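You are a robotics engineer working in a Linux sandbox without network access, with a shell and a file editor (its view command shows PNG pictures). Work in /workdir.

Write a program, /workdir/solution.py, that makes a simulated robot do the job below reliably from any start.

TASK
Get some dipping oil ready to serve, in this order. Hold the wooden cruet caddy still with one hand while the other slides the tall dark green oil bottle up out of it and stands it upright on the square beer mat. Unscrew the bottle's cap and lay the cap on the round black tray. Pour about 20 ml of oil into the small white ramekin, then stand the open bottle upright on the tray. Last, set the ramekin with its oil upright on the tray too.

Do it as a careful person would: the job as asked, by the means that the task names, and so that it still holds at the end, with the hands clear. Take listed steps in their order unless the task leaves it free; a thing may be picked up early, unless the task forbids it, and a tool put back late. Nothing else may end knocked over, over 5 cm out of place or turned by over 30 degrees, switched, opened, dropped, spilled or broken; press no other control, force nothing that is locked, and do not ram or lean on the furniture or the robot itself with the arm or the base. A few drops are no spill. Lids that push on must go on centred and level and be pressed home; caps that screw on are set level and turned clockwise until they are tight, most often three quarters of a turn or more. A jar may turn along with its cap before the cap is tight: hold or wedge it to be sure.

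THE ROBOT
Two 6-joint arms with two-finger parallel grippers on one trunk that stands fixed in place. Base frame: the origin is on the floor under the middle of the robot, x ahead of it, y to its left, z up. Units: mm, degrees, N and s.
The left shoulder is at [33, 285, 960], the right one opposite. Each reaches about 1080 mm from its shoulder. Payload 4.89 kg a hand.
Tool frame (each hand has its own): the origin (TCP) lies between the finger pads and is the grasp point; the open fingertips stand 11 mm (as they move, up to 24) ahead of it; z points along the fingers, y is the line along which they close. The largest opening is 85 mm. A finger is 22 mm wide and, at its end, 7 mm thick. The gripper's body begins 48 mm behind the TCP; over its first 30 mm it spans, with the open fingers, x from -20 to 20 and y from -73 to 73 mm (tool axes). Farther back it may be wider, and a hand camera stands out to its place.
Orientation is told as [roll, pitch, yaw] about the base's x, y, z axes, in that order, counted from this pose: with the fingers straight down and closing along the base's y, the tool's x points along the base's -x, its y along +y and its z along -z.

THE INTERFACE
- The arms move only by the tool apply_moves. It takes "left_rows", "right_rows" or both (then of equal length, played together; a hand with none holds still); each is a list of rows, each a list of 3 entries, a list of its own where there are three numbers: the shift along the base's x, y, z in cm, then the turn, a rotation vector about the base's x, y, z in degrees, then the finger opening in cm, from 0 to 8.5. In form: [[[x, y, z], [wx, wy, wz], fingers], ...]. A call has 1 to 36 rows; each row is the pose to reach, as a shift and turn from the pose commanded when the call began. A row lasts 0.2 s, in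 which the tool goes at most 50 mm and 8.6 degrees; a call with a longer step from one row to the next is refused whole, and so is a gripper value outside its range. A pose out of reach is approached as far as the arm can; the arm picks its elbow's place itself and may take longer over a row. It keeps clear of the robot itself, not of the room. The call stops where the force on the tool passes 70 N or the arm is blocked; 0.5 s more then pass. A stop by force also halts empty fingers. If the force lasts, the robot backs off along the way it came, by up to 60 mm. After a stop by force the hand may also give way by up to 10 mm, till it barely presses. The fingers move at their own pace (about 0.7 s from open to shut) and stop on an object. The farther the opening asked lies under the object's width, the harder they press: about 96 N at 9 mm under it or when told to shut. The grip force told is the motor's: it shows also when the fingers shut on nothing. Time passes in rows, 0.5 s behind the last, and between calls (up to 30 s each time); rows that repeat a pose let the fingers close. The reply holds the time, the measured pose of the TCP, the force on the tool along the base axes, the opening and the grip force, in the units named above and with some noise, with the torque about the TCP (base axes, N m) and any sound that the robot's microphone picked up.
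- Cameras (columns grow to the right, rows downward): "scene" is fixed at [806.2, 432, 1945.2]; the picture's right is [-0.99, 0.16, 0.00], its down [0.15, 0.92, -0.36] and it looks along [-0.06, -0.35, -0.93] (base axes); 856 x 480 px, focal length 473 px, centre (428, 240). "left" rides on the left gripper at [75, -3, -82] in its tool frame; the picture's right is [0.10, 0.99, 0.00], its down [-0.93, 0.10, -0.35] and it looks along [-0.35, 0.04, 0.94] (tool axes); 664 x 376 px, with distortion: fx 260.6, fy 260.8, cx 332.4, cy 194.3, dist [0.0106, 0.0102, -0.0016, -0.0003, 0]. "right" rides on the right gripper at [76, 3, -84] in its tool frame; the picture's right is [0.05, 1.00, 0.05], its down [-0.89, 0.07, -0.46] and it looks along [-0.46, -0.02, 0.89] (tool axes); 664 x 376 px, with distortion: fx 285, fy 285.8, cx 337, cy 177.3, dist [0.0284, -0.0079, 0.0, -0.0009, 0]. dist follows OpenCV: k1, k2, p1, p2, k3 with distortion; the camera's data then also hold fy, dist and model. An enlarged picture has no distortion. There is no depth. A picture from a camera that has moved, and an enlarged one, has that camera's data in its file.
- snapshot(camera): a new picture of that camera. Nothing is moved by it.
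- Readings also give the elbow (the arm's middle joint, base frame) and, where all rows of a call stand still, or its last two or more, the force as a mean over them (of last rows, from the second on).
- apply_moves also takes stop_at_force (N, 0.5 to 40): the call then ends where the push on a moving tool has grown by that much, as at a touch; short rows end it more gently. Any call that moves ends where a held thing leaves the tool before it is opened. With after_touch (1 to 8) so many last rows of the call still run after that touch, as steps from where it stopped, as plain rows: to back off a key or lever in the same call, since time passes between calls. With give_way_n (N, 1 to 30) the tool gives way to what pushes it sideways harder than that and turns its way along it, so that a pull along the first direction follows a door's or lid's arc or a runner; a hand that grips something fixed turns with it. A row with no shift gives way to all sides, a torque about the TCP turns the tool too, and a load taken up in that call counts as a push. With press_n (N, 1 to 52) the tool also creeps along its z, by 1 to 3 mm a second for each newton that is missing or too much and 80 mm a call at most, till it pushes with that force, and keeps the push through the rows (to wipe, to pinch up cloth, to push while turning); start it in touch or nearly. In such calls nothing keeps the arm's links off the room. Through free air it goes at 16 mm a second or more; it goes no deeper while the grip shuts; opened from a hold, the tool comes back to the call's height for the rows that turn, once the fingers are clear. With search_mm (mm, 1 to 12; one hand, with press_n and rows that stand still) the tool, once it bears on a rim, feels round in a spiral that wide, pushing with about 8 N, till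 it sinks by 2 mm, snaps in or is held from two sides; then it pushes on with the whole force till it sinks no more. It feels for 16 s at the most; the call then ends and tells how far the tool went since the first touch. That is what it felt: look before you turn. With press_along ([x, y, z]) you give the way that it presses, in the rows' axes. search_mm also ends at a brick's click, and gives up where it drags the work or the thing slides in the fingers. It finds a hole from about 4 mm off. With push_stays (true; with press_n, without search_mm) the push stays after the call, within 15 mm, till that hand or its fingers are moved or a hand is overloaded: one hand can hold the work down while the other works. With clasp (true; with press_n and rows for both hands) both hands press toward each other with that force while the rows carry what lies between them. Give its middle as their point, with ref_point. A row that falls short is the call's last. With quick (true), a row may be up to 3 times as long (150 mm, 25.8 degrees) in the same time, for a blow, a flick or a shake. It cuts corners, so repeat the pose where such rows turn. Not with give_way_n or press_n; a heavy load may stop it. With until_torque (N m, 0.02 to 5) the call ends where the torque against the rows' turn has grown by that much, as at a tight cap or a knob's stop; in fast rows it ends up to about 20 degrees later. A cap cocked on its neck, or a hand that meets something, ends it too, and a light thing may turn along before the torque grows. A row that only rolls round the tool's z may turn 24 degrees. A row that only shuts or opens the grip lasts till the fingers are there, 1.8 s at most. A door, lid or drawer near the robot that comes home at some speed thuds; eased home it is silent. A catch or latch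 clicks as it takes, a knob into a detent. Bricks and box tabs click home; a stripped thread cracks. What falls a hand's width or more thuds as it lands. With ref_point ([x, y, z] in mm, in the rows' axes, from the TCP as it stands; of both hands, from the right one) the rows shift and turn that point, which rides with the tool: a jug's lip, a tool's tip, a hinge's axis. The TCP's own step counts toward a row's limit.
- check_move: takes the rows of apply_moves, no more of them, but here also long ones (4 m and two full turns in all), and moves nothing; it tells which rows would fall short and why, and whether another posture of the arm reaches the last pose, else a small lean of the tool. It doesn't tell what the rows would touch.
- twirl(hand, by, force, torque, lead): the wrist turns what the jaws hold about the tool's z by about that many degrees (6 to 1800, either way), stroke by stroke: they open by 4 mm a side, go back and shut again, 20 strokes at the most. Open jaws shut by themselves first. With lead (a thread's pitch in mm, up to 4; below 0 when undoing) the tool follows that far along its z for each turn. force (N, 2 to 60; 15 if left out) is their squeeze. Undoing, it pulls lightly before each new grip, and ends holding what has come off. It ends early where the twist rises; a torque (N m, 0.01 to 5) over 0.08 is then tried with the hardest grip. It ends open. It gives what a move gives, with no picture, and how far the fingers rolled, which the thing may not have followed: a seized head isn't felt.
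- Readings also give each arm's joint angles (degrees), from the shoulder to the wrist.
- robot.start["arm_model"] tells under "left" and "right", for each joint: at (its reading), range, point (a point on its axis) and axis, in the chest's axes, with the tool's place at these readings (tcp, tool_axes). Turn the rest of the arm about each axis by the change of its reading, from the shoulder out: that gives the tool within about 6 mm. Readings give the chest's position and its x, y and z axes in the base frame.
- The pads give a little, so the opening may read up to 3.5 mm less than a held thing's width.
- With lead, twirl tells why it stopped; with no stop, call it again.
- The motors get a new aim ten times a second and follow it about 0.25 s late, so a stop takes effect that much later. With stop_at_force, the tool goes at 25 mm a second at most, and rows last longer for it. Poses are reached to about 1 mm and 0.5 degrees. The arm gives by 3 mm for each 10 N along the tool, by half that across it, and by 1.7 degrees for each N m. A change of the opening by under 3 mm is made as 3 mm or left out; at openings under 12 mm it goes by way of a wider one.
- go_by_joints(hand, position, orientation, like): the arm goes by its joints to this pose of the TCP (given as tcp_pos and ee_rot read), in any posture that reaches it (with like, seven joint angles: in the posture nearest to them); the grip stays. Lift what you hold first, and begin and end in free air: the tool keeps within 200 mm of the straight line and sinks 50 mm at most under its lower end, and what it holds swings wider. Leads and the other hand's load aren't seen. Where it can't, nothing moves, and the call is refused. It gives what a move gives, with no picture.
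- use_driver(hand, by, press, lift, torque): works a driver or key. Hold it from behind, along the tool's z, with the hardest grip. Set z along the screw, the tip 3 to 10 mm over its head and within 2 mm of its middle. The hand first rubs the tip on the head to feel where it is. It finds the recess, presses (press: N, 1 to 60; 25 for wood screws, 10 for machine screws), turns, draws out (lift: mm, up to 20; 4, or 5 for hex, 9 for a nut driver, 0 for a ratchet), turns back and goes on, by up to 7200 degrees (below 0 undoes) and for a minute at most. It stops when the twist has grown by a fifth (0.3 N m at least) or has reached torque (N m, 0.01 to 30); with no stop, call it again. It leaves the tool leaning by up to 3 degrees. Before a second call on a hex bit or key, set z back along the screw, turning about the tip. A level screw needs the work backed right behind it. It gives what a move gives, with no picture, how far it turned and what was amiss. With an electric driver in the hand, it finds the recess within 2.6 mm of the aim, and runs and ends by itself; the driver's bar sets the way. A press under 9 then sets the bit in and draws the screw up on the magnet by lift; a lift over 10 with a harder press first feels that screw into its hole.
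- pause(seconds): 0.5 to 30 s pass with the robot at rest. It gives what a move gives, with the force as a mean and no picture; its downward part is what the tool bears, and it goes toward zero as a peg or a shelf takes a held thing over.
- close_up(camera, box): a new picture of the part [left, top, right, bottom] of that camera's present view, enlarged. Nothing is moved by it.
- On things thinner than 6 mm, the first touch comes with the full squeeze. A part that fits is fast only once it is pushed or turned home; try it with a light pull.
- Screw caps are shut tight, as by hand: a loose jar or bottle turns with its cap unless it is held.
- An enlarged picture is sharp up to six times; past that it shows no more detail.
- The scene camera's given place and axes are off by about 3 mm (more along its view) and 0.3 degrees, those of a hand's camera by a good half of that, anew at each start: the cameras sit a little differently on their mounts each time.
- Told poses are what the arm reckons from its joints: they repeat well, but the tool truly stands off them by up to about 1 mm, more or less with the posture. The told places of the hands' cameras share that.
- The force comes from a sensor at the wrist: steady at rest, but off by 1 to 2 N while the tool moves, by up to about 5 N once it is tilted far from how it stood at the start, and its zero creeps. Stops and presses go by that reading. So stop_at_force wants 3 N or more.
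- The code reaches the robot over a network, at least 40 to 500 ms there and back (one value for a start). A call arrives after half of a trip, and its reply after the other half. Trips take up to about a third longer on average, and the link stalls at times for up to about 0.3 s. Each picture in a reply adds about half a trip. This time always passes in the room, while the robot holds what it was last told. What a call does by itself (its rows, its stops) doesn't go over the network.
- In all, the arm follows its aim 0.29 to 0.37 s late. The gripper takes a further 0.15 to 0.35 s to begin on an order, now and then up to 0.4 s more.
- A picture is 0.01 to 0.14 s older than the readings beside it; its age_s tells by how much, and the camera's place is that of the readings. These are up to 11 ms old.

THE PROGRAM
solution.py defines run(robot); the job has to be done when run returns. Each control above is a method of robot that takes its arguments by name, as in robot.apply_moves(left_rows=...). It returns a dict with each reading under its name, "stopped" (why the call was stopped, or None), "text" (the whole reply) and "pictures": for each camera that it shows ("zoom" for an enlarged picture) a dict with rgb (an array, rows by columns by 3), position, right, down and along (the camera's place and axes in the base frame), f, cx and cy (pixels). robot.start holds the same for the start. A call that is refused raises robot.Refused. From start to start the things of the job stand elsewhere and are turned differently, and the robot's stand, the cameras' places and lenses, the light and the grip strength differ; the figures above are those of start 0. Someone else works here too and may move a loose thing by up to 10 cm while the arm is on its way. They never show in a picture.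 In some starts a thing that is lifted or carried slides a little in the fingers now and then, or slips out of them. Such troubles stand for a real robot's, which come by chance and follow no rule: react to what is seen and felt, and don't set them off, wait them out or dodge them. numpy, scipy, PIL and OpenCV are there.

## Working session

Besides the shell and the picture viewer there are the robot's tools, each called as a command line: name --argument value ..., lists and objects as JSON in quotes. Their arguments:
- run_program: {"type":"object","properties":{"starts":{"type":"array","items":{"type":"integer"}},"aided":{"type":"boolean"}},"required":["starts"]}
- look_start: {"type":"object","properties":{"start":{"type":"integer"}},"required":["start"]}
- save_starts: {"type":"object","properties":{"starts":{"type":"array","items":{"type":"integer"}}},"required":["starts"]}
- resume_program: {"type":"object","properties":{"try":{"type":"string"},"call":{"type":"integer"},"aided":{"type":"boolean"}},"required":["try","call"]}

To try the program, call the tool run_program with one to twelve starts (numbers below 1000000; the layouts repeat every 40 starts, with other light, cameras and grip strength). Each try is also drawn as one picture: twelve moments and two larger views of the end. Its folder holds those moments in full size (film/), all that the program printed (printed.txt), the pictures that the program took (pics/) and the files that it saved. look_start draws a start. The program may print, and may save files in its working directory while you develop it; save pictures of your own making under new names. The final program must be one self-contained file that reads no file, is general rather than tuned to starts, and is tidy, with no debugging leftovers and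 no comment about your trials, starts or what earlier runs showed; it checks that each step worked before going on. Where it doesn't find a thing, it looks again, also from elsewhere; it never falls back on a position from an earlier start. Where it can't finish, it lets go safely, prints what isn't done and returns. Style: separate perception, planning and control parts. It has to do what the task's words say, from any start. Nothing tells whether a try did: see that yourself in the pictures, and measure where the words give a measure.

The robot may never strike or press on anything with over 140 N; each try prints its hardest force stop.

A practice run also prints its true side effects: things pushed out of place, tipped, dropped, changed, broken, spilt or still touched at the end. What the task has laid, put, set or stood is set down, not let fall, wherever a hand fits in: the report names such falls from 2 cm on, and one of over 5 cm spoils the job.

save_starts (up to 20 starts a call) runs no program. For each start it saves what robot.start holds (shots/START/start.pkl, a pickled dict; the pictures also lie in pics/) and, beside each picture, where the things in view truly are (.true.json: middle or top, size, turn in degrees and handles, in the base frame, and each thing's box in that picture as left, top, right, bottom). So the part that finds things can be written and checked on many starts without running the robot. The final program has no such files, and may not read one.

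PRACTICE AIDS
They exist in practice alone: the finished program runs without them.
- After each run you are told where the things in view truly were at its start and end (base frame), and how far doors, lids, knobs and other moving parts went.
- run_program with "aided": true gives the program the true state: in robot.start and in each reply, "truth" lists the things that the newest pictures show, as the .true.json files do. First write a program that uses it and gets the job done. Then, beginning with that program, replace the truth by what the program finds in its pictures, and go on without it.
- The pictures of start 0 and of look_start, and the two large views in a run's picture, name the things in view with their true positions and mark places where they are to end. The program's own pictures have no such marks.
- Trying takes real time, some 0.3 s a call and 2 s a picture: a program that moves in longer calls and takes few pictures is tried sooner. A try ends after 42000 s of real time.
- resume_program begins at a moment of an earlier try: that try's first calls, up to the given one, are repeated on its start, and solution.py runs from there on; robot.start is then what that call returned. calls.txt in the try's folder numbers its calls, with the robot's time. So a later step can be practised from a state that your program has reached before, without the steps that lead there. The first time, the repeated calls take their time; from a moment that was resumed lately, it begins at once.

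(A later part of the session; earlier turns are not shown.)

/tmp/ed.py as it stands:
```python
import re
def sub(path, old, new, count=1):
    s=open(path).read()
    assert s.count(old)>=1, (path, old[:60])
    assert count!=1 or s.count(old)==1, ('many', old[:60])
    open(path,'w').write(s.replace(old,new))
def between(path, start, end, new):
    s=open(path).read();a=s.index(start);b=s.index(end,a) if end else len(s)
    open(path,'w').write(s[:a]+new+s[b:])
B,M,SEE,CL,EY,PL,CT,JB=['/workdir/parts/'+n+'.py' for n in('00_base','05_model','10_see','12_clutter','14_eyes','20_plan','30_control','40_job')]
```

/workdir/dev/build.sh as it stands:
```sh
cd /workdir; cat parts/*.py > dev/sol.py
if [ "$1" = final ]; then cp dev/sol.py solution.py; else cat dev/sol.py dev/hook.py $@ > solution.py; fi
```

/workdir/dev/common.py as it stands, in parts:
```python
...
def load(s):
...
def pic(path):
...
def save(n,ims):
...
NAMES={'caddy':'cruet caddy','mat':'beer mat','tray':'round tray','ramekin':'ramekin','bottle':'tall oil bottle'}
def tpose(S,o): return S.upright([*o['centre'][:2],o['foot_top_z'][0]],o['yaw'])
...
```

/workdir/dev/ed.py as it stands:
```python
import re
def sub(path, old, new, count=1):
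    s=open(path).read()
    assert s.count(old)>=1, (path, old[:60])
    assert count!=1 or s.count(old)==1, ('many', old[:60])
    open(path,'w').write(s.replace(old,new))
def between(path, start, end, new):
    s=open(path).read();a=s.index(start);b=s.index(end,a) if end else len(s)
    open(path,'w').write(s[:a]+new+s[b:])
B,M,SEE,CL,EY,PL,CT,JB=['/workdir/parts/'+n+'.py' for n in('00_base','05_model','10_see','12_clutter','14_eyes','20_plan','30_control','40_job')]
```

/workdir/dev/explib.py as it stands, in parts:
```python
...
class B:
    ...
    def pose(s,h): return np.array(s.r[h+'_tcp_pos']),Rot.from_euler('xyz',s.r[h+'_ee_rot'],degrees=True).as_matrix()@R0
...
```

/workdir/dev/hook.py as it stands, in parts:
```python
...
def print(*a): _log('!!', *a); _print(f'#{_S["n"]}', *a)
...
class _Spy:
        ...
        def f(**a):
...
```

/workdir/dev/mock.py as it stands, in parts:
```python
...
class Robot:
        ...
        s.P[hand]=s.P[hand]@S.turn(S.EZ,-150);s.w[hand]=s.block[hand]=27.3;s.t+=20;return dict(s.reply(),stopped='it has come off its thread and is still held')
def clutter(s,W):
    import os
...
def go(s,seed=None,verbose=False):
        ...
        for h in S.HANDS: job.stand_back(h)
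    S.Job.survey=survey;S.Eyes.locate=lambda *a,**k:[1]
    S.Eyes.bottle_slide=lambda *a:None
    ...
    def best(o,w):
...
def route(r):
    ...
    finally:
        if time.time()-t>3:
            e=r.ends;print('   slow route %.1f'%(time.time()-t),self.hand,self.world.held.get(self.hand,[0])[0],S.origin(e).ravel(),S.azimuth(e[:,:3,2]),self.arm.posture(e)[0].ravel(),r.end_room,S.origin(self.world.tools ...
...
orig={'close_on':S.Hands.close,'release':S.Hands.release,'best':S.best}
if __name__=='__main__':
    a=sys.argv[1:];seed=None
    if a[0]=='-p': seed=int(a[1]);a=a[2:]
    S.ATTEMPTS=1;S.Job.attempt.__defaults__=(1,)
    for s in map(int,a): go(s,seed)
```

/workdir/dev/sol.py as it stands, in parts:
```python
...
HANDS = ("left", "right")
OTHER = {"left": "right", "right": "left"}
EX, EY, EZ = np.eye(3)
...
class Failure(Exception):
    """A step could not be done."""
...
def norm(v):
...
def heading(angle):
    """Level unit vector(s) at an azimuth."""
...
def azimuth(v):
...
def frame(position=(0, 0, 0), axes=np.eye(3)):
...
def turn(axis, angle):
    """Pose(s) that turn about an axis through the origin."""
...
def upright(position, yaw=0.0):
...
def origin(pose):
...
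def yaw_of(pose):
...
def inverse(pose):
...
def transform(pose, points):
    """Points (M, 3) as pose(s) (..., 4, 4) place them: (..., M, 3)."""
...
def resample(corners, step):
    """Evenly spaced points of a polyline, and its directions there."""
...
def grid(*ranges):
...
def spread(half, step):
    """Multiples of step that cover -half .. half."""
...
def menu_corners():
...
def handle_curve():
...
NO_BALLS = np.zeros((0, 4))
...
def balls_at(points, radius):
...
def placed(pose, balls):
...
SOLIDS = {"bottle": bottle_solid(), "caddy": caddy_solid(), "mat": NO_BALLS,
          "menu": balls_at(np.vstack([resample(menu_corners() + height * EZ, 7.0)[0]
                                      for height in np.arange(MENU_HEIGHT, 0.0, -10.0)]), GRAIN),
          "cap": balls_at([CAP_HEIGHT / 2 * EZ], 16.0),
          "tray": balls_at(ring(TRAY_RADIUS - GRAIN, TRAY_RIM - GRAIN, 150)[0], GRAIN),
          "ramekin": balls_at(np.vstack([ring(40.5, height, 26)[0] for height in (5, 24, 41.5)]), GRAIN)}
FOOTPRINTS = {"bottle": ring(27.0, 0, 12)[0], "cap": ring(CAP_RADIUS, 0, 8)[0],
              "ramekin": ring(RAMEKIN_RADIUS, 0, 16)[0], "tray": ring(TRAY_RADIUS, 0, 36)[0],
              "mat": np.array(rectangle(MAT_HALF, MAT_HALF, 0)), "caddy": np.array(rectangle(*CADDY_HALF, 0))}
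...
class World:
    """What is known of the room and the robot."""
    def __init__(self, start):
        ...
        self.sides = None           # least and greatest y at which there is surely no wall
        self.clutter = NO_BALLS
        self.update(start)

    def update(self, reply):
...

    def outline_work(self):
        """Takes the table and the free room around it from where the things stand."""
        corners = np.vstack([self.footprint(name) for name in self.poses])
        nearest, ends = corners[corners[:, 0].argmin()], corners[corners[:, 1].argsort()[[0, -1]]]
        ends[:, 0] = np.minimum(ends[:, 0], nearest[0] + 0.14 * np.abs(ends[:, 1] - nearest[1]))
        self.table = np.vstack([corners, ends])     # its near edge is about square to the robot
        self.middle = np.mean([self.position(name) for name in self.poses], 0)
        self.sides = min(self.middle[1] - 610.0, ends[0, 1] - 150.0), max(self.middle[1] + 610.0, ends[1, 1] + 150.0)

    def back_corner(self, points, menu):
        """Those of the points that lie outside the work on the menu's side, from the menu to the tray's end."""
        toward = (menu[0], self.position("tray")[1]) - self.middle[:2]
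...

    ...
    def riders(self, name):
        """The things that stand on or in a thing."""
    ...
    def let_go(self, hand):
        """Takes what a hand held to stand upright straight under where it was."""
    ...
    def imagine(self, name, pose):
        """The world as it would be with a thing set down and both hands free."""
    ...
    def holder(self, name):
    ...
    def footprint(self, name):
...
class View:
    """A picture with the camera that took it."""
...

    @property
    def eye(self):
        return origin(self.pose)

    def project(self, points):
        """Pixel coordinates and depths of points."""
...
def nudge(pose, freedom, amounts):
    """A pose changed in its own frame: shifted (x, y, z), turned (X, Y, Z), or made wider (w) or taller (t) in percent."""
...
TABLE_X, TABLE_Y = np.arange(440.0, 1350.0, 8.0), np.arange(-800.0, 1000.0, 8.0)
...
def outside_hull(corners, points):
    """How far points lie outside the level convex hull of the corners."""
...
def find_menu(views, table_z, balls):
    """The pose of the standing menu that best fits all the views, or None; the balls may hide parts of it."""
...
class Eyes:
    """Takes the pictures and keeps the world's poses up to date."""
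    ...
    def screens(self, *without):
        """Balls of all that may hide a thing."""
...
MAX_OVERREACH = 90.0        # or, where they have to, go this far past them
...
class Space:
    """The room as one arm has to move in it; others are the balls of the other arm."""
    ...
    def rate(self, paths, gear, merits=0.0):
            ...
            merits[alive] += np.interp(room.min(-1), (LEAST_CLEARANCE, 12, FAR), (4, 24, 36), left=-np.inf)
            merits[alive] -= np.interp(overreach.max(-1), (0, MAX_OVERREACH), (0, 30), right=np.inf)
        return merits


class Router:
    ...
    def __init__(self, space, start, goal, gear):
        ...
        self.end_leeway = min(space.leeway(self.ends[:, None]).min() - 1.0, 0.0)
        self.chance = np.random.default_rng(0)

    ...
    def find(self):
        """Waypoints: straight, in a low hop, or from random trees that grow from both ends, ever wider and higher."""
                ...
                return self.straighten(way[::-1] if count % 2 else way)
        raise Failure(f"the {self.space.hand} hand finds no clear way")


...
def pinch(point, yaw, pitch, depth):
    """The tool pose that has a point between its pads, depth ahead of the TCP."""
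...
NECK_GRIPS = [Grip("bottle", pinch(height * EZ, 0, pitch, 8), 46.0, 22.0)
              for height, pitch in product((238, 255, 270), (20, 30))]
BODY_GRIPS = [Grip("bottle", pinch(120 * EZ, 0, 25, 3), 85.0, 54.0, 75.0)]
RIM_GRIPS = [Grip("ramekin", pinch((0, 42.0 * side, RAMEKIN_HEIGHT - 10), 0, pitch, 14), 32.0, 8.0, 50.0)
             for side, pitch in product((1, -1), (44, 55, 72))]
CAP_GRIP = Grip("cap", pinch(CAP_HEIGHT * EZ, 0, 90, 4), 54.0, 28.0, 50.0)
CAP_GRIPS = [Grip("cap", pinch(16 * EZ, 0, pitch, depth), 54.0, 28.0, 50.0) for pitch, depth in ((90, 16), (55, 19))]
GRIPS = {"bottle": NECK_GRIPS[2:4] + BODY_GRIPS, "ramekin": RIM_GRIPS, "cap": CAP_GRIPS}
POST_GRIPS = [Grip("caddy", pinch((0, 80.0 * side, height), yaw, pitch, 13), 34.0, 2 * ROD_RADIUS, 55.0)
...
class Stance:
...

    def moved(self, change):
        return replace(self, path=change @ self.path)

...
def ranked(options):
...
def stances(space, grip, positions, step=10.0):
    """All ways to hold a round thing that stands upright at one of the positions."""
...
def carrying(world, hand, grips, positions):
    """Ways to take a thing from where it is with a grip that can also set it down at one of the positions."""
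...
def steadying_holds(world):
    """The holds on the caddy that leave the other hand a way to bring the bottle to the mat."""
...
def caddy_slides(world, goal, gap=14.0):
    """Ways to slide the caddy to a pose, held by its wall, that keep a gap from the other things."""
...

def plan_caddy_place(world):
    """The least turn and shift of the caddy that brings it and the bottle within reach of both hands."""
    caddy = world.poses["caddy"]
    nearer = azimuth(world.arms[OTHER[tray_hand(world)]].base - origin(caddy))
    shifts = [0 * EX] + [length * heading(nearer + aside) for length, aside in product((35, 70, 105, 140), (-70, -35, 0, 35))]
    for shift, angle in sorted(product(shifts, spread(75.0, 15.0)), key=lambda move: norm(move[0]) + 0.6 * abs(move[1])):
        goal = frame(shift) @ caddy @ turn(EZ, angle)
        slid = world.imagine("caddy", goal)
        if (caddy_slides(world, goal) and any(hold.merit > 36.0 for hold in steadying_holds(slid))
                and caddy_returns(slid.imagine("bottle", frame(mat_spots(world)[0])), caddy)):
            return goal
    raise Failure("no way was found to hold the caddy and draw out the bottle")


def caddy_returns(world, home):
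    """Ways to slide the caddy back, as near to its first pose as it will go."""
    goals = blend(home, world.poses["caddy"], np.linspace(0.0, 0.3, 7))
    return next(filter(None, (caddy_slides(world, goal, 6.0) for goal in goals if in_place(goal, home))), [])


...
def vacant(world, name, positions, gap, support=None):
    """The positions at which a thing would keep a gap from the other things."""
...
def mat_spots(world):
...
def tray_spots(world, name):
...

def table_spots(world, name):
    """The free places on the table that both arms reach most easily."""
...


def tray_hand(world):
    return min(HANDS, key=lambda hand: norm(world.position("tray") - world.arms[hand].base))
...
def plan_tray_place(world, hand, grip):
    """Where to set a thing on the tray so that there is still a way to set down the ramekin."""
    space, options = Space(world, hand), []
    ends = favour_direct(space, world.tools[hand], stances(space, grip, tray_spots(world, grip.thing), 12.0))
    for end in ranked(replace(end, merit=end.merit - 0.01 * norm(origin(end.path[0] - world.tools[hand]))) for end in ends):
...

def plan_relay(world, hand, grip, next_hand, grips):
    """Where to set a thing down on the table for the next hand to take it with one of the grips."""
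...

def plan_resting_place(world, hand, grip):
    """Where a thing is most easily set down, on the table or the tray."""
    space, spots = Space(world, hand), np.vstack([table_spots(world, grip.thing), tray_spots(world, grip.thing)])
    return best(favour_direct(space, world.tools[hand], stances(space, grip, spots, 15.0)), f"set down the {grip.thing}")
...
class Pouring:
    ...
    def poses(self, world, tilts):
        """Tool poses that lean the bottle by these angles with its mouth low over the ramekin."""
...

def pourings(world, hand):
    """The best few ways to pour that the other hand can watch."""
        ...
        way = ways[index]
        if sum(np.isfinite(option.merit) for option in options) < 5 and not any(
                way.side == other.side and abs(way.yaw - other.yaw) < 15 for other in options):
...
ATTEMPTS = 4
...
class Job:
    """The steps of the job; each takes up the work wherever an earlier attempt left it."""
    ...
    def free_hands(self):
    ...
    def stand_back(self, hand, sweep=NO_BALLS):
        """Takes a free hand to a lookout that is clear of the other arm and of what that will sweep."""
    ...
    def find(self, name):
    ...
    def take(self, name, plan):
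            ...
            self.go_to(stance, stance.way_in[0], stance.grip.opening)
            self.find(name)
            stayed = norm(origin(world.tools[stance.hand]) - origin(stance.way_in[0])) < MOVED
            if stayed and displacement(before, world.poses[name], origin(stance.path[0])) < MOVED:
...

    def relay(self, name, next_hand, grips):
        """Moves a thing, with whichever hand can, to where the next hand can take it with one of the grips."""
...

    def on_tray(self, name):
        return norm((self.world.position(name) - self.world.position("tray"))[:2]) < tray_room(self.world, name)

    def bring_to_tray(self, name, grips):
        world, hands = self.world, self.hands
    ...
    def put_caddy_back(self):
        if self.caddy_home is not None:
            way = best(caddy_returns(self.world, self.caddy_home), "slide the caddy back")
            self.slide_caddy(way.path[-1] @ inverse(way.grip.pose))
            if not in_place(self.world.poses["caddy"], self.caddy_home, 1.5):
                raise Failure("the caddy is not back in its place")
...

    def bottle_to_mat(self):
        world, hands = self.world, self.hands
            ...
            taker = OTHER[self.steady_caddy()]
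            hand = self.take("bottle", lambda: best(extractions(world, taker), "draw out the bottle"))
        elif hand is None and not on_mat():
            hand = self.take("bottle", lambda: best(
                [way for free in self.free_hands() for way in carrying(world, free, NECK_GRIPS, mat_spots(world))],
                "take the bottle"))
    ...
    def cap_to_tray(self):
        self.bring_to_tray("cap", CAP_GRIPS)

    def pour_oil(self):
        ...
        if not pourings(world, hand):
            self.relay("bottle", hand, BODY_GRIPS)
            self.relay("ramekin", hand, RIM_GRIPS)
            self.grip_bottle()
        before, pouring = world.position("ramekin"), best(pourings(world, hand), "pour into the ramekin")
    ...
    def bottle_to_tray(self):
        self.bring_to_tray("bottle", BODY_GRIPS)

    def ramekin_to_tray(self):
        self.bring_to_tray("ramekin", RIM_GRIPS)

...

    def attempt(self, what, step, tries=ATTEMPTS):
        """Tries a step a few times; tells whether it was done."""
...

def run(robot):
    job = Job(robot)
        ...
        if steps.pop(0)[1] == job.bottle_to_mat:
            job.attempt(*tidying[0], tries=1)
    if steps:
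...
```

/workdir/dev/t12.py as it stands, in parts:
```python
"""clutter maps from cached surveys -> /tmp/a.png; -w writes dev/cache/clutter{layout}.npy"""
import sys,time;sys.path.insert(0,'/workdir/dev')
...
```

View /tmp/b.png

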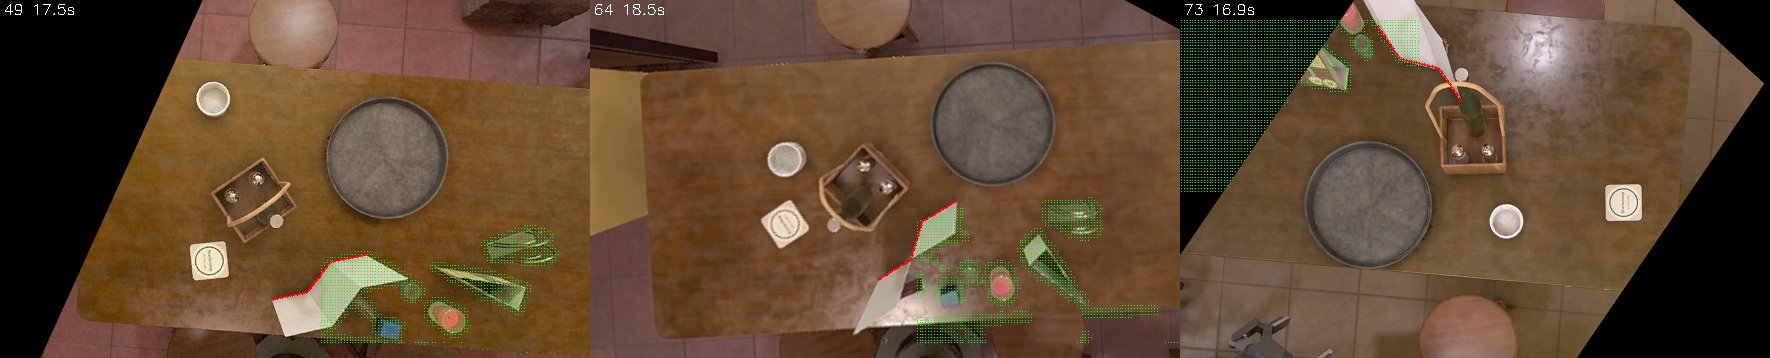

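```bash
cd /workdir && while pgrep -f t23.py >/dev/null; do sleep 5; done; cut -c1-60 /tmp/menus.txt | paste - - | head -30
```

```text
Traceback (most recent call last):	  File "/workdir/dev/t23.py", line 12, in <module>
AttributeError: module 'sol' has no attribute 'fit_menu'. Di	
```

```bash
cd /workdir && cat > dev/menus.py <<'E'
"""fits the menu in the survey pictures of one run per layout -> dev/cache/menu{layout}.npy"""
import sys,os,glob;sys.path.insert(0,'/workdir/dev')
from mock import *
st=S.settle;M=[]
S.settle=lambda *a:(M.append(st(*a)),M[-1])[1]
have={}
for r in sorted(glob.glob('/workdir/runs/01[1-9]*')+glob.glob('/workdir/runs/02*')):
    fs=sorted(f for f in glob.glob(r+'/pics/*.png') if not os.path.basename(f).startswith('000'))[:4]
    if [f.split('_')[-1][:-4] for f in fs]==['scene','scene','left','right']: have[int(r.split('start')[1].split('_')[0])%40]=fs[1:]
for s in map(int,sys.argv[1:]):
    d,T=load(s);job=S.Job(Robot(d));W=job.world
    W.poses={n:tpose(S,T[NAMES[n]]) for n in NAMES if n!='bottle'};z=W.poses['caddy'][2,3]
    V=[S.View(c,pic(have[s][i][:-4]) if s in have else d['pictures'][c]) for i,c in enumerate(('scene','left','right'))]
    for v in V[1:]: W.tools[v.camera]=v.pose@S.inverse(W.arms[v.camera].mount)
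    M.clear();P=S.find_menu(V,z,job.eyes.screens())
    m=np.reshape([a[0] for a in M],(-1,4)).max(1)
    if P is None: print(s,'NONE',m);continue
    print(s,'' if s in have else 'start',S.origin(P)[:2],round(S.yaw_of(P)),100*S.norm(P[:3,:3].T)[::2],m,flush=True);np.save(f'/workdir/dev/cache/menu{s}.npy',P)
E
(python dev/menus.py $(seq 0 19) > /tmp/m1.txt 2>&1 &  python dev/menus.py $(seq 20 39) > /tmp/m2.txt 2>&1; wait); paste /tmp/m1.txt /tmp/m2.txt | tr -s ' .' ' '
```

```text
0 [1119 110 ] 154 [93 93 ] [93 95 3 12 4 ]	20 [1182 190 ] 154 [102 103 ] [94 74 16 0 4 ]
1 [1217 112 ] 90 [104 103 ] [91 17 10 4 12 ]	21 [1159 103 ] 123 [97 97 ] [124 68 -3 -13 9 ]
2 [1116 169 ] 124 [107 107 ] [114 79 3 2 17 ]	22 [1038 585 ] 57 [94 93 ] [56 -0 -8 -1 -9 ]
3 [1097 285 ] 87 [96 94 ] [78 17 7 23 10 ]	23 [1171 321 ] 107 [96 96 ] [108 4 8 4 -2 ]
4 [1111 238 ] 81 [104 102 ] [51 75 24 9 15 ]	24 [725 -14 ] 164 [106 105 ] [61 59 12 7 1 ]
5 [1183 77 ] 121 [93 94 ] [86 9 22 -7 10 ]	25 [1132 125 ] 138 [96 96 ] [82 28 11 17 21 ]
6 [1174 145 ] 70 [109 109 ] [63 63 -3 18 5 ]	26 [1153 184 ] 150 [98 98 ] [121 4 6 7 -1 ]
7 [1106 159 ] 153 [104 104 ] [98 21 7 6 17 ]	27 [1191 186 ] 117 [97 97 ] [115 40 27 -5 9 ]
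8 [1095 423 ] 85 [103 103 ] [71 9 1 -0 -5 ]	28 [1110 247 ] 132 [94 94 ] [86 16 6 -2 -1 ]
9 [625 7 ] 144 [98 99 ] [104 -7 -8 -8 3 ]	29 [1098 427 ] 154 [103 103 ] [108 14 -4 5 -1 ]
10 [1222 49 ] 110 [98 98 ] [112 66 6 17 7 ]	30 [1137 53 ] 140 [108 108 ] [114 68 18 1 -3 ]
11 [1140 260 ] 166 [104 106 ] [69 44 11 17 12 ]	31 [1139 206 ] 119 [101 101 ] [97 39 96 18 23 ]
12 [1175 263 ] 120 [95 96 ] [95 95 68 7 6 ]	32 [1219 120 ] 77 [96 97 ] [101 4 5 -3 -2 ]
13 [1148 124 ] 101 [101 101 ] [ 63 3 -0 13 -15 ]	33 [1223 230 ] 77 [105 105 ] [ 24 49 23 -12 5 ]
14 [1204 297 ] 140 [107 108 ] [126 50 17 -15 -2 ]	34 start [1123 36 ] 123 [101 101 ] [45 18 10 -1 5 ]
15 start [1131 97 ] 139 [107 107 ] [66 23 16 0 5 ]	35 [1100 368 ] 137 [92 93 ] [ 85 -10 -3 15 15 ]
16 [1057 332 ] 98 [94 95 ] [ 94 12 0 1 -20 ]	36 [1092 346 ] 54 [108 107 ] [73 1 4 6 -6 ]
17 [1127 155 ] 94 [92 92 ] [110 13 -17 7 -1 ]	37 [1174 41 ] 88 [96 96 ] [106 30 5 -0 17 ]
18 start [1124 151 ] 137 [103 103 ] [48 10 29 -9 -2 ]	38 [1122 55 ] 130 [96 96 ] [115 113 23 5 22 ]
19 [1140 224 ] 167 [99 99 ] [71 22 31 18 -1 ]	39 start [1156 302 ] 148 [92 95 ] [47 -4 3 5 11 ]
```

```bash
cd /workdir && python - <<'E'
import sys;sys.path.insert(0,'dev')
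from ed import *
P='/workdir/dev/mock.py'
between(P,"def clutter(s,W):","    S.Job.survey=survey",'''ORD=[s for s in range(40) if s not in(9,24)]
def layout(s):
    """0..39 saved; 1000+ random ordinary; 5000+ random, seen from the table's other side"""
    def saved(b):
        T=load(b)[1];P={n:tpose(S,T[NAMES[n]]) for n in NAMES}
        for n in('bottle','ramekin','tray'): P[n]=S.frame(S.origin(P[n]))
        P['tray']=S.nudge(P['tray'],'w',[T['round tray']['size'][0]/3.5-100]);P['menu']=np.load(f'/workdir/dev/cache/menu{b%40}.npy');return P
    four=('mat','tray','ramekin','caddy');mid=lambda P:np.mean([S.origin(P[n]) for n in four],0)
    def low(P):
        m=mid(P);c=S.grid(np.arange(900,1400,8.),np.arange(-300,1300,8.),[P['caddy'][2,3]]);x=(P['menu'][0,3]+1140)/2;y=(m[1]+P['menu'][1,3]-160)/2
        return c[np.any([S.norm((c[:,:2]-(x+a,y+b))/r)<1 for a,b,r in((20,500,(90,90)),(-70,640,(50,90)),(160,370,45),(90,290,30),(190,230,35))],0)]
    if s<1000:
        P=saved(s)
        if s%40 in(9,24): P.pop('menu');return P,np.load(f'/workdir/dev/cache/clutter{s%40}.npy')
        L=low(P)
    else:
        rng=np.random.default_rng(s)
        while True:
            B,O=saved(rng.choice(ORD)),saved(rng.choice(ORD));P=dict(B);L=low(B)
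            for n in four+('menu',): P[n]=S.frame((*rng.normal(0,(25,45) if n in('tray','menu') else (55,70)),0))@B[n]
            P['caddy']=P['caddy']@S.turn(S.EZ,rng.uniform(0,360));P['menu']=P['menu']@S.turn(S.EZ,rng.normal(0,15));P['bottle']=S.frame(S.origin(P['caddy']@S.inverse(O['caddy'])@O['bottle']))
            F={n:S.transform(P[n],S.FOOTPRINTS[n]) for n in four};E={n:S.resample(np.vstack([f,f[:1]]),6)[0] for n,f in F.items()};E['menu']=S.transform(P['menu'],S.resample(S.menu_corners(),6)[0]);E['low']=L
            if min(S.outside_hull(F[a],E[b]).min() for a in F for b in E if a!=b)<10: continue
            if not all(lo<P[n][0,3]<hi for n,lo,hi in(('caddy',760,1040),('mat',680,1115),('ramekin',595,985),('tray',660,925))): continue
            if min(f[:,0].min() for f in F.values())<min(S.transform(B[n],S.FOOTPRINTS[n])[:,0].min() for n in four)-30 or min(P['mat'][1,3],P['ramekin'][1,3])<-420 or P['tray'][1,3]>790: continue
            if s>=5000:
                R=S.upright((1775+rng.uniform(-20,20),mid(P)[1]+rng.normal(120,70),0),180);P={n:R@p for n,p in P.items()};L=S.transform(R,L)
                for n in('bottle','ramekin','tray'): P[n]=P[n]@S.turn(S.EZ,180)
            if all(min(S.norm(P[n][:2,3]-(60,y)) for y in(-420,420))<1066 for n in('mat','ramekin','bottle')): break
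    return P,np.vstack([S.placed(P.pop('menu'),S.SOLIDS['menu']),*S.balls_at(L+np.arange(S.CLUTTER_HEIGHT,0,-20.)[:,None,None]*S.EZ,S.GRAIN)])
def make_world(W,s):
    P,W.clutter=layout(s);b=P.pop('bottle');W.poses=P;W.table_z=P['caddy'][2,3];W.outline_work();P['bottle']=b;return W
def go(s,seed=None,verbose=False):
    d,T=load(s%40);R=Robot(d);log=LOG[0]=[];rng=np.random.default_rng(s+(seed or 0))
    def survey(job):
        JOB[0]=job;make_world(job.world,s)
        for h in S.HANDS: job.stand_back(h)
    def locate(e,n,*a):
        if not e.world.holder(n): e.world.poses[n]=S.frame((*rng.normal(0,1.,2),0))@e.world.poses[n]
        return [1]
''')
sub(P,"S.Eyes.locate=lambda *a,**k:[1]","S.Eyes.locate=locate")
sub(P,"LOG=[0]\n","LOG=[0];JOB=[0]\n")
sub(P,"if time.time()-t>3:","if time.time()-t>3 and '-v' in sys.argv:")
sub(P,"a=sys.argv[1:];seed=None","a=[x for x in sys.argv[1:] if x!='-v'];seed=None")
E
cat > dev/mockall.sh <<'E'
# sh dev/mockall.sh [first last] : runs the mock on two cores, prints failures; full output in /tmp/m.txt
cd /workdir; a=${1:-0}; b=${2:-39}; export OMP_NUM_THREADS=1 OPENBLAS_NUM_THREADS=1
python dev/mock.py $(seq $a 2 $b) > /tmp/m1.txt 2>&1 &
python dev/mock.py $(seq $((a+1)) 2 $b) > /tmp/m2.txt 2>&1; wait
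cat /tmp/m1.txt /tmp/m2.txt | tr '\n' '~' | sed 's/ *~ *!!/ !!/g' | tr '~' '\n' | sort -n > /tmp/m.txt
grep '!!' /tmp/m.txt | sed 's/!!Not done.*//; s/Trying to //g; s/no way was found to/NOWAY/g; s/ sim[0-9]*//' | cut -c1-230; echo "$(grep -c '!!' /tmp/m.txt) of $(wc -l < /tmp/m.txt) failed"
E
sh dev/mockall.sh 1000 1119
```

```text
Still running in the background as job /tmp/bash_jobs.1000/941178e266b4 (pid 9123).
```

```bash
cat /tmp/m1.txt /tmp/m2.txt | grep -c '^1'; for i in $(seq 110); do [ -f /tmp/bash_jobs.1000/941178e266b4/rc ] && break; sleep 5; done; cat /tmp/bash_jobs.1000/941178e266b4/stdout
```

```text
108
1040 cpu78 SLIDE(35,75) L+cad(35) R+cad(6) m45 lean0 L+bot(46) HIGH157b L-(37) SLIDE(34,-75) SLIDE(34,-75) !!leave the caddy in its place: the right hand finds no clear way R+bot(48) L-(47) watch(245,42,140) R-(46) L+bot(49) L-(55
1045 cpu28 SLIDE(0,-15) L+cad(37) R+cad(16) m43 lean0 L+bot(39) HIGH103b L-(40) SLIDE(2,15) SLIDE(2,15) !!leave the caddy in its place: the right hand finds no clear way R+bot(11) L-(48) watch(336,41,-117) R-(43) L+bot(34) L-(46) 
1070 cpu1 L+cad(45) !!stand the bottle on the beer mat: NOWAY draw out the bottle 
1101 cpu103 SLIDE(105,-60) L+cad(49) R+cad(43) m41 lean0 L+bot(42) L-(20) SLIDE(104,60) SLIDE(104,60) L+cad(58) !!unscrew the cap: NOWAY take the bottle 
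1104 cpu92 SLIDE(70,75) L+cad(53) R+cad(40) m41 lean0 L+bot(24) L-(14) SLIDE(71,-75) SLIDE(71,-75) L+cad(58) !!unscrew the cap: NOWAY take the bottle 
1116 cpu16 !!stand the bottle on the beer mat: NOWAY hold the caddy and draw out the bottle !!leave the caddy in its place: NOWAY slide the caddy back 
6 of 120 failed
```

```bash
cd /workdir && cp /tmp/m.txt /tmp/m_base.txt; grep -E '^(1040|1045)' /tmp/m.txt | cut -c200-600; echo slides $(grep -c SLIDE /tmp/m.txt) high $(grep -c HIGH /tmp/m.txt) lean $(grep -c 'lean1' /tmp/m.txt); grep -o ' m[0-9-]* lean' /tmp/m.txt | tr -dc '0-9\n-' | sort -n | head -20 | tr '\n' ' '; cat > dev/sketch.py <<'E'
"""top-down sketches of mock layouts -> /tmp/a.png"""
import sys;sys.path.insert(0,'/workdir/dev')
from mock import *
def sketch(W,title,res=3.5,extra=()):
    im=np.full((int(950/res),int(1600/res),3),40,np.uint8);px=lambda p:np.int32(np.stack([(950-p[...,1])/res,(1350-p[...,0])/res],-1))
    for x,y,z,_ in W.clutter: cv2.circle(im,tuple(px(np.array([x,y]))),1,(255,255,255) if z>W.table_z+200 else (0,120,0),-1) if z>W.table_z+160 else 0
    h=S.ConvexHull(W.table[:,:2]);cv2.polylines(im,[px(W.table[h.vertices])],True,(90,90,90))
    for a in W.arms.values():
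        for r in(900,1090): cv2.circle(im,tuple(px(a.base)),int(r/res),(60,60,120))
    for n,c in(('tray',(160,160,160)),('mat',(255,255,0)),('ramekin',(255,255,255)),('caddy',(255,140,0)),('bottle',(0,255,0))): cv2.polylines(im,[px(W.footprint(n))],True,c)
    cv2.polylines(im,[px(S.transform(W.poses['caddy'],S.handle_curve()))],False,(255,140,0),2)
    for p,c in extra:
        for q in p: cv2.circle(im,tuple(px(q)),2,c,-1)
    cv2.putText(im,str(title),(3,14),0,.5,(255,255,255));return im
def world(s): return make_world(S.World(load(s%40)[0]),s)
def show(ims,n=4):
    while len(ims)%n: ims.append(0*ims[0])
    cv2.imwrite('/tmp/a.png',np.vstack([np.hstack(ims[i:i+n]) for i in range(0,len(ims),n)])[...,::-1])
if __name__=='__main__': show([sketch(world(int(s)),s) for s in sys.argv[1:]])
E
python dev/sketch.py 1040 1045 1070 1101 1104 1116 9 24 $(seq 5000 5011)
```

```text
 L-(47) watch(245,42,140) R-(46) L+bot(49) L-(55) L+ram(48) L-(55) SLIDE(27,-60) SLIDE(27,-60) L+cad(22)
(48) watch(336,41,-117) R-(43) L+bot(34) L-(46) L+ram(48) L-(45) SLIDE(2,15) SLIDE(2,15) L+cad(47)
slides 22 high 66 lean 27
26 27 28 28 30 31 32 32 32 32 33 33 33 33 34 34 34 34 34 34 
```

View /tmp/a.png

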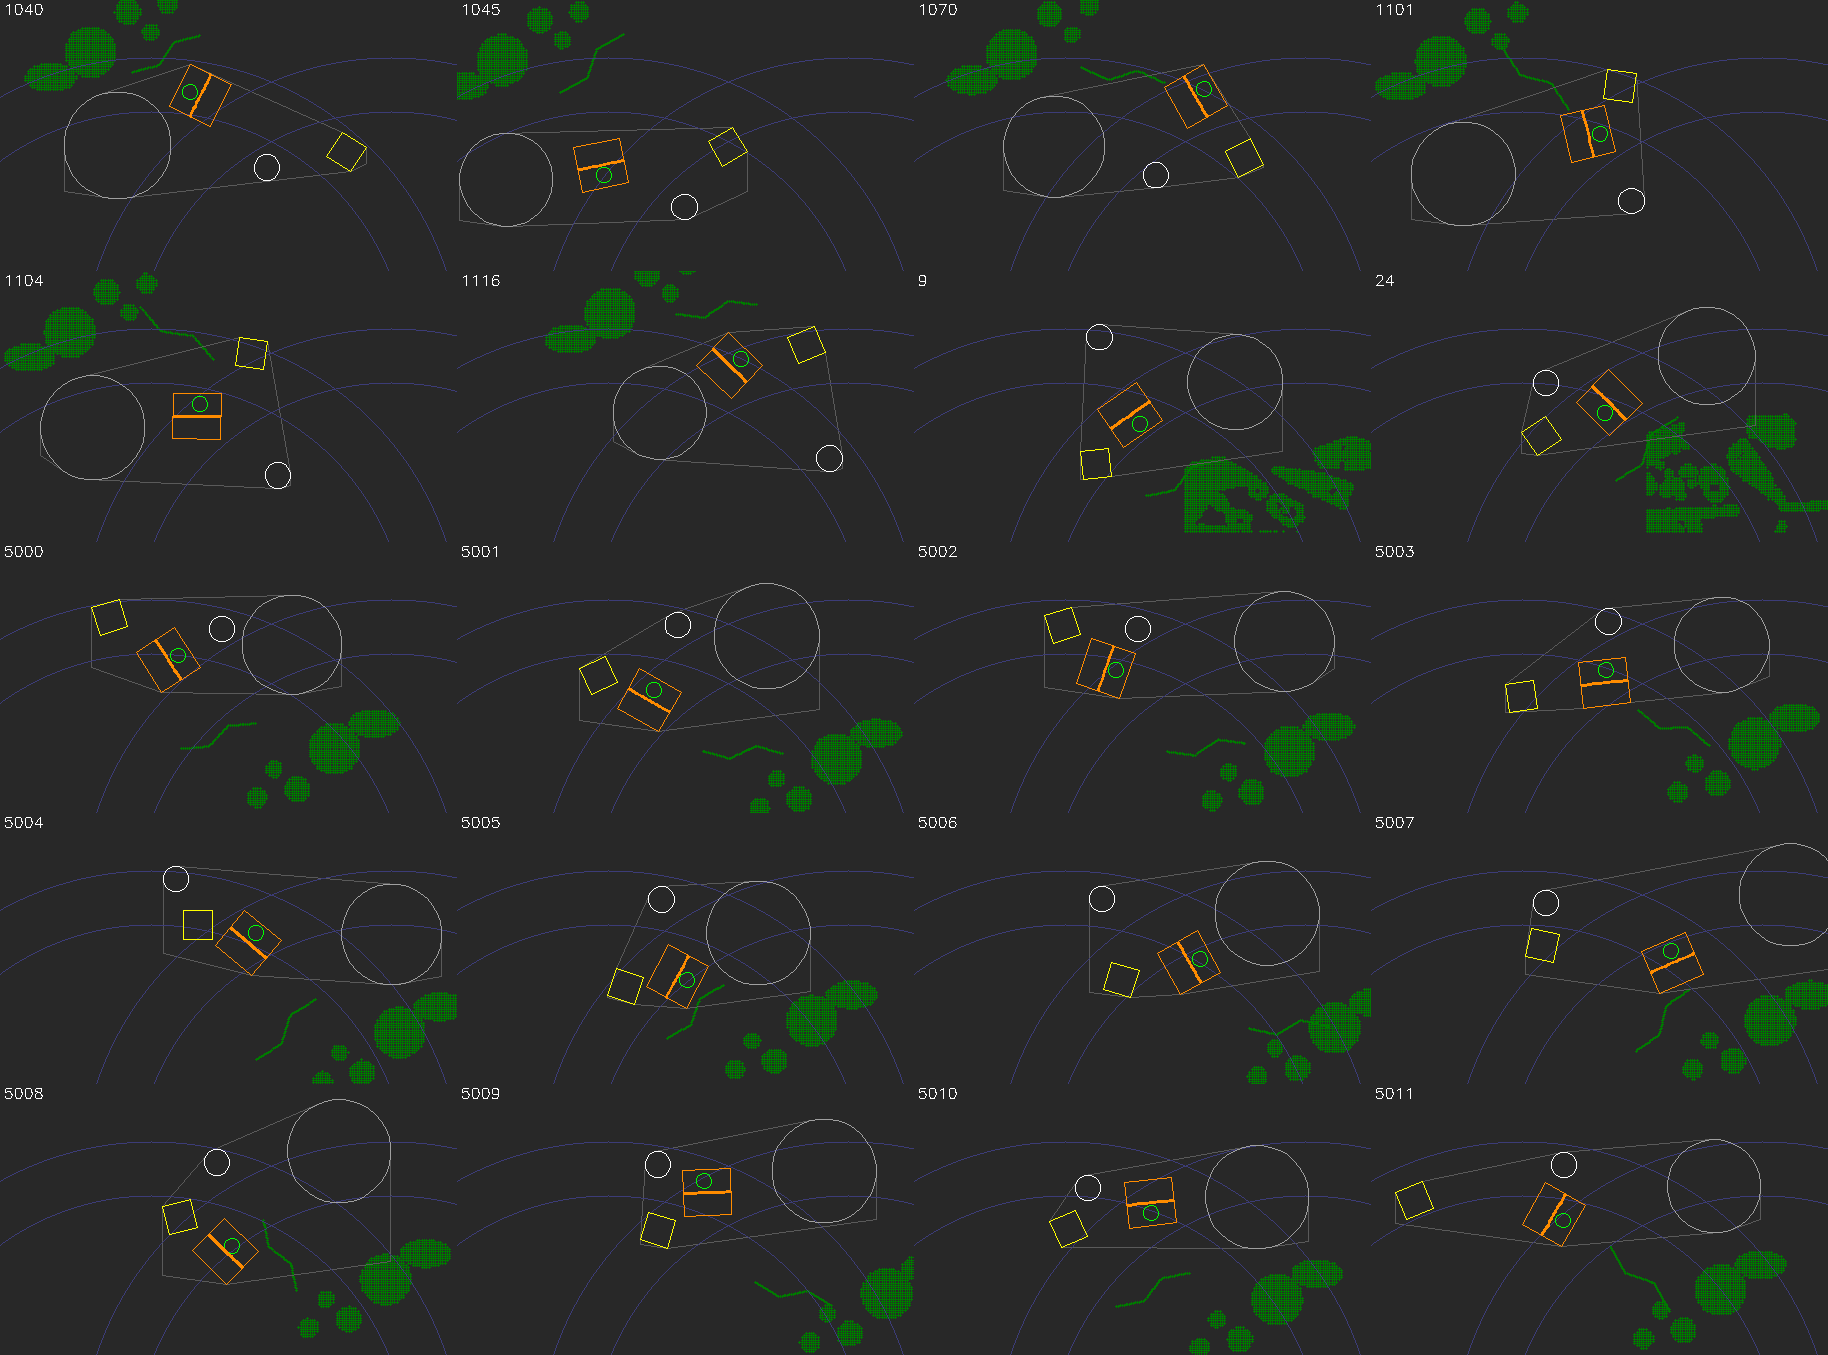

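```bash
cd /workdir && cp -r parts /tmp/parts_before_fallbacks && python - <<'E'
import sys;sys.path.insert(0,'dev')
from ed import *
# table extent
between(M,"    def outline_work(","    def back_corner(",'''    def outline_work(self):
        """Takes the table, whose long sides are about square to the robot, and the room from where the things stand."""
        corners = np.vstack([self.footprint(name) for name in self.poses])[:, :2]
        self.middle = np.mean([self.position(name) for name in self.poses], 0)
        low, high = corners[:, 1].min(), corners[:, 1].max()
        self.sides = min(self.middle[1] - 610.0, low - 150.0), max(self.middle[1] + 610.0, high + 150.0)
        self.table = np.vstack([corners] + [
            (x + slant * abs(end - y), end) for (x, y), slant in zip(corners[corners[:, 0].argsort()[[0, -1]]], (0.14, -0.14))
            for end in (min(self.middle[1] - 380.0, low), max(self.middle[1] + 380.0, high))])

''')
sub(M,"        self.clutter = NO_BALLS\n","        self.clutter = NO_BALLS\n        self.dead_ends = []         # (hand, position) to which no way was found in this step\n")
sub(PL,"""            merits[alive] -= np.interp(overreach.max(-1), (0, MAX_OVERREACH), (0, 30), right=np.inf)
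""","""            merits[alive] -= np.interp(overreach.max(-1), (0, MAX_OVERREACH), (0, 30), right=np.inf)
        for hand, position in self.world.dead_ends:
            merits -= (hand == self.hand) * np.interp(norm(origin(paths) - position).min(-1), (0, 250), (50, 0))
""")
sub(PL,"""        raise Failure(f"the {self.space.hand} hand finds no clear way")""","""        self.space.world.dead_ends.append((self.space.hand, origin(goal)))
        raise Failure(f"the {self.space.hand} hand finds no clear way")""")
sub(PL,"np.random.default_rng(0)","np.random.default_rng(len(space.world.dead_ends))")
sub(PL,'''GRIPS = {"bottle": NECK_GRIPS[2:4] + BODY_GRIPS,''','''LEANING_CAP_GRIP = replace(CAP_GRIP, pose=pinch(16 * EZ, 0, 62, 15))      # the cap then rights itself when let go
STEEP_NECK_GRIP = replace(NECK_GRIPS[2], pose=pinch(252 * EZ, 0, 50, 8))
GRIPS = {"bottle": BODY_GRIPS + NECK_GRIPS[2:4] + [STEEP_NECK_GRIP],''')
between(PL,"def plan_caddy_place(","def caddy_returns(",'''def plan_caddy_place(world):
    """The least turn and shift of the caddy that brings it and the bottle well within reach of both hands."""
    caddy, options = world.poses["caddy"], []
    nearer = azimuth(world.arms[OTHER[tray_hand(world)]].base - origin(caddy))
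    shifts = [0 * EX] + [length * heading(nearer + aside) for length, aside in product((35, 70, 105, 140), (-70, -35, 0, 35))]
    for shift, angle in sorted(product(shifts, spread(75.0, 15.0)), key=lambda move: norm(move[0]) + 0.6 * abs(move[1])):
        slid = world.imagine("caddy", frame(shift) @ caddy @ turn(EZ, angle))
        ways = caddy_slides(world, slid.poses["caddy"])
        holds = ranked(steadying_holds(slid)) if ways else []
        if holds and caddy_returns(slid.imagine("bottle", frame(mat_spots(world)[0])), caddy):
            options.append(replace(ways[0], merit=holds[0].merit))
            if holds[0].merit > 36.0 or len(options) > 8:
                break
    return best(options, "hold the caddy and draw out the bottle").destination


''')
sub(PL,'''    def moved(self, change):''','''    @property
    def destination(self):
        return self.path[-1] @ inverse(self.grip.pose)

    def moved(self, change):''')
between(PL,"def table_spots(","def tray_hand(",'''def tray_stances(space, grip):
    """Ways to set a held thing on the tray; the cap goes down aslant where the arm cannot reach otherwise."""
    spots = tray_spots(space.world, grip.thing)
    return stances(space, grip, spots, 12.0) or (stances(space, LEANING_CAP_GRIP, spots) if grip.thing == "cap" else [])


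def table_spots(world, name, hands=HANDS):
    """Free places on the table, most of them where these hands reach easily."""
    positions = grid(TABLE_X[::4], TABLE_Y[::4], [world.table_z])
    positions = positions[outside_hull(world.table, positions) < -norm(FOOTPRINTS[name]).max()]
    positions = vacant(world, name, positions, 18.0)
    stretch = np.max([norm(positions - world.arms[hand].base) for hand in hands], 0)
    return positions[np.isin(np.argsort(np.argsort(stretch)), np.int32(np.arange(60) ** 1.25))]


''')
between(PL,"def plan_relay(","def plan_resting_place(",'''def top_merit(options):
    return max((option.merit for option in options), default=-np.inf)


def spots_to_take_from(world, hand, grips):
    """Places on the table, each with the merit of taking a thing from there with one of the grips."""
    space = Space(world, hand, [grips[0].thing], NO_BALLS)
    rated = [(spot, top_merit(take for grip in grips for take in stances(space, grip, spot, 15.0)))
             for spot in table_spots(world, grips[0].thing)]
    return [(spot, merit) for spot, merit in rated if np.isfinite(merit)]


def spots_to_pour_at(world, hand):
    """Places on the table, each with the merit of pouring into the ramekin there."""
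    rated = []
    for spot in table_spots(world, "ramekin", [hand])[::2]:
        later = world.imagine("ramekin", frame(spot))
        later.held[hand] = "bottle", BODY_GRIPS[0].pose
        rated += [(spot, 0.6 * way.merit) for way in pourings(later, hand, 1)]
    return rated


def relay_stances(space, grip, rated_spots):
    """Ways to set a thing down at one of the places, rated by that and by what is to follow there."""
    return [replace(give, merit=min(give.merit, merit) + 0.2 * give.merit)
            for spot, merit in rated_spots for give in stances(space, grip, spot)]


''')
sub(PL,"np.vstack([table_spots(world, grip.thing), tray_spots","np.vstack([table_spots(world, grip.thing, [hand]), tray_spots")
sub(PL,"stances(space, grip, tray_spots(world, grip.thing), 12.0))","tray_stances(space, grip))")
sub(PL,"def pourings(world, hand):","def pourings(world, hand, count=5):")
sub(PL,"for option in options) < 5 and","for option in options) < count and")

between(JB,"    def relay(","    def on_tray(",'''    def ways_to_carry(self, grips, positions):
        return [way for hand in self.free_hands() for way in carrying(self.world, hand, grips, positions)]

    def relay(self, name, rated_spots):
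        """Moves a thing to one of the places with whichever hand can, changing the grip on the way if need be."""
        world, hands = self.world, self.hands
        hand, spots = world.holder(name), np.reshape([spot for spot, _ in rated_spots], (-1, 3))
        if hand and not stances(Space(world, hand), hands.grips[hand], spots):
            self.let_go()
        hand = world.holder(name) or self.take(name, lambda: best(self.ways_to_carry(GRIPS[name], spots), f"move the {name}"))
        self.put(hand, lambda: best(relay_stances(Space(world, hand), hands.grips[hand], rated_spots), f"move the {name}"))

    def fetch(self, name, hand, grips, positions):
        """Gets a thing into a hand, with a grip that can set it down at one of the positions."""
        world = self.world
        if world.holder(name) != hand:
            if world.holder(name) or not carrying(world, hand, grips, positions()):
                self.relay(name, spots_to_take_from(world, hand, grips))
            self.take(name, lambda: best(carrying(world, hand, grips, positions()), f"take the {name}"))

''')
between(JB,"    def bring_to_tray(","        self.find(name)\n        self.find(\"tray\")",'''    def bring_to_tray(self, name):
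        world, hands = self.world, self.hands
        spots = lambda: tray_spots(world, name)
        if world.holder(name) or name in world.dropped or not self.on_tray(name):
            world.dropped.discard(name)
            self.find("tray")
            for rider in world.riders("tray"):
                self.eyes.locate(rider)
            hand = world.holder(name)
            if hand is None:
                self.find(name)
            ways = tray_stances(Space(world, hand), hands.grips[hand]) if hand else self.ways_to_carry(GRIPS[name], spots())
            hand = ranked(ways)[0].hand if ways else tray_hand(world)
            if hand != world.holder(name):
                self.fetch(name, hand, tray_grips(world, hand, name), spots)
            self.put(hand, lambda: plan_tray_place(world, hand, hands.grips[hand]), "tray")
''')
sub(PL,"def table_spots(",'''def tray_grips(world, hand, name):
    """The grips with which a hand can set a thing on the tray; the bottle's body comes before its neck."""
    space, spots = Space(world, hand, [name], NO_BALLS), tray_spots(world, name)
    grips = [grip for grip in GRIPS[name] if stances(space, grip, spots)]
    if not grips:
        raise Failure(f"no way was found to set the {name} on the tray")
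    return BODY_GRIPS if grips[0] is BODY_GRIPS[0] and spots_to_take_from(world, hand, BODY_GRIPS) else grips


def table_spots(''')
sub(JB,'self.bring_to_tray("cap", CAP_GRIPS)','self.bring_to_tray("cap")')
sub(JB,'self.bring_to_tray("bottle", BODY_GRIPS)','self.bring_to_tray("bottle")')
sub(JB,'self.bring_to_tray("ramekin", RIM_GRIPS)','self.bring_to_tray("ramekin")')
sub(JB,'''            way = best(caddy_returns(self.world, self.caddy_home), "slide the caddy back")
            self.slide_caddy(way.path[-1] @ inverse(way.grip.pose))
''','''            self.slide_caddy(best(caddy_returns(self.world, self.caddy_home), "slide the caddy back").destination)
''')
sub(JB,'''            hand = self.take("bottle", lambda: best(
                [way for free in self.free_hands() for way in carrying(world, free, NECK_GRIPS, mat_spots(world))],
                "take the bottle"))
''','''            hand = self.take("bottle", lambda: best(self.ways_to_carry(NECK_GRIPS, mat_spots(world)), "take the bottle"))
''')
sub(JB,'''            self.relay("bottle", hand, BODY_GRIPS)
            self.relay("ramekin", hand, RIM_GRIPS)
''','''            self.let_go()
            self.relay("ramekin", spots_to_pour_at(world, hand))
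''')
sub(JB,'''    def bottle_to_mat(self):''','''    def put_caddy_back_early(self):
        """Slides the caddy back at once, unless it would then bar the way to the bottle."""
        if self.caddy_home is not None:
            later = self.world.imagine("caddy", self.caddy_home)
            if top_merit(way for hand in HANDS for way in carrying(later, hand, GRIPS["bottle"], mat_spots(later))) > 35.0:
                self.put_caddy_back()

    def bottle_to_mat(self):''')
sub(JB,"            job.attempt(*tidying[0], tries=1)","            job.attempt(\"slide the caddy back\", job.put_caddy_back_early)")
between(JB,"    def attempt(","def run(",'''    def attempt(self, what, step):
        """Tries a step a few times, beginning anew with the free hands drawn back; tells whether it was done."""
        self.world.dead_ends.clear()
        for again in range(ATTEMPTS):
            try:
                self.recover()
                if again and self.world.sides:
                    self.clear_hands()
                step()
                return True
            except (Failure, self.robot.Refused) as trouble:
                print(f"Trying to {what}: {trouble}")
        return False


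''')
sub('/workdir/dev/mock.py',"S.ATTEMPTS=1;S.Job.attempt.__defaults__=(1,)","S.ATTEMPTS=3")
E
sh dev/build.sh; cat > dev/mockall.sh <<'E'
# sh dev/mockall.sh layouts... : runs the mock on two cores, prints troubles; full output in /tmp/m.txt
cd /workdir; export OMP_NUM_THREADS=1 OPENBLAS_NUM_THREADS=1
echo "$@" | xargs -n 2 -P 2 python dev/mock.py > /tmp/m1.txt 2>&1
cat /tmp/m1.txt | tr '\n' '~' | sed 's/ *~ *!!/ !!/g' | tr '~' '\n' | sort -n > /tmp/m.txt
grep '!!' /tmp/m.txt | sed -E 's/!!Not done.*/FAIL/; s/Trying to [^:]*://g; s/no way was found to/NOWAY/g; s/ sim[0-9]*//; s/\([0-9]+\)//g; s/ the / /g; s/(SLIDE[^ ]* )\1/\1/g; s/(!![^!]*)\1+/\1/g' | cut -c1-300; echo "$(grep -c '!!' /tmp/m.txt) troubled, $(grep -c 'Not done\|File ' /tmp/m.txt) failed of $(wc -l < /tmp/m.txt)"
E
sh dev/mockall.sh 1040 1045 1070 1101 1104 1116 9 24 36 0
```

```text
 9 cpu21 R+cad m46 lean0 L+bot L- L+bot R- L- !! NOWAY move ramekin L+bot L- !! NOWAY move ramekin FAIL
24 cpu33 SLIDE(0,30) L+cad R+cad m46 lean0 L+bot L- SLIDE(0,-30) L+cad L+bot R- watch(585,41,111) L- R+bot HIGH317b R- !! NOWAY move ramekin FAIL
1040 cpu85 SLIDE(35,45) L+cad R+cad m42 lean0 L+bot HIGH157b L- SLIDE(36,-45) !! right hand finds no clear way R+bot L- watch(245,41,150) R- L+bot L- L+ram L- SLIDE(36,-45) L+cad
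1045 cpu32 SLIDE(0,-15) L+cad R+cad m43 lean0 L+bot HIGH103b L- SLIDE(2,15) !! right hand finds no clear way SLIDE(2,15) L+cad R+bot L- watch(335,49,-126) R- L+bot L- L+ram L-
1070 cpu83 L+cad !! NOWAY draw out bottle SLIDE(70,0) R+cad L+cad m39 lean0 R+bot R- SLIDE(52,0) SLIDE(52,-0) L+cad R+bot L- watch(334,41,-149) R- L+ram HIGH62r L-
1116 cpu51 !! NOWAY hold caddy and draw out bottle !! NOWAY slide caddy back FAIL
6 troubled, 3 failed of 10
```

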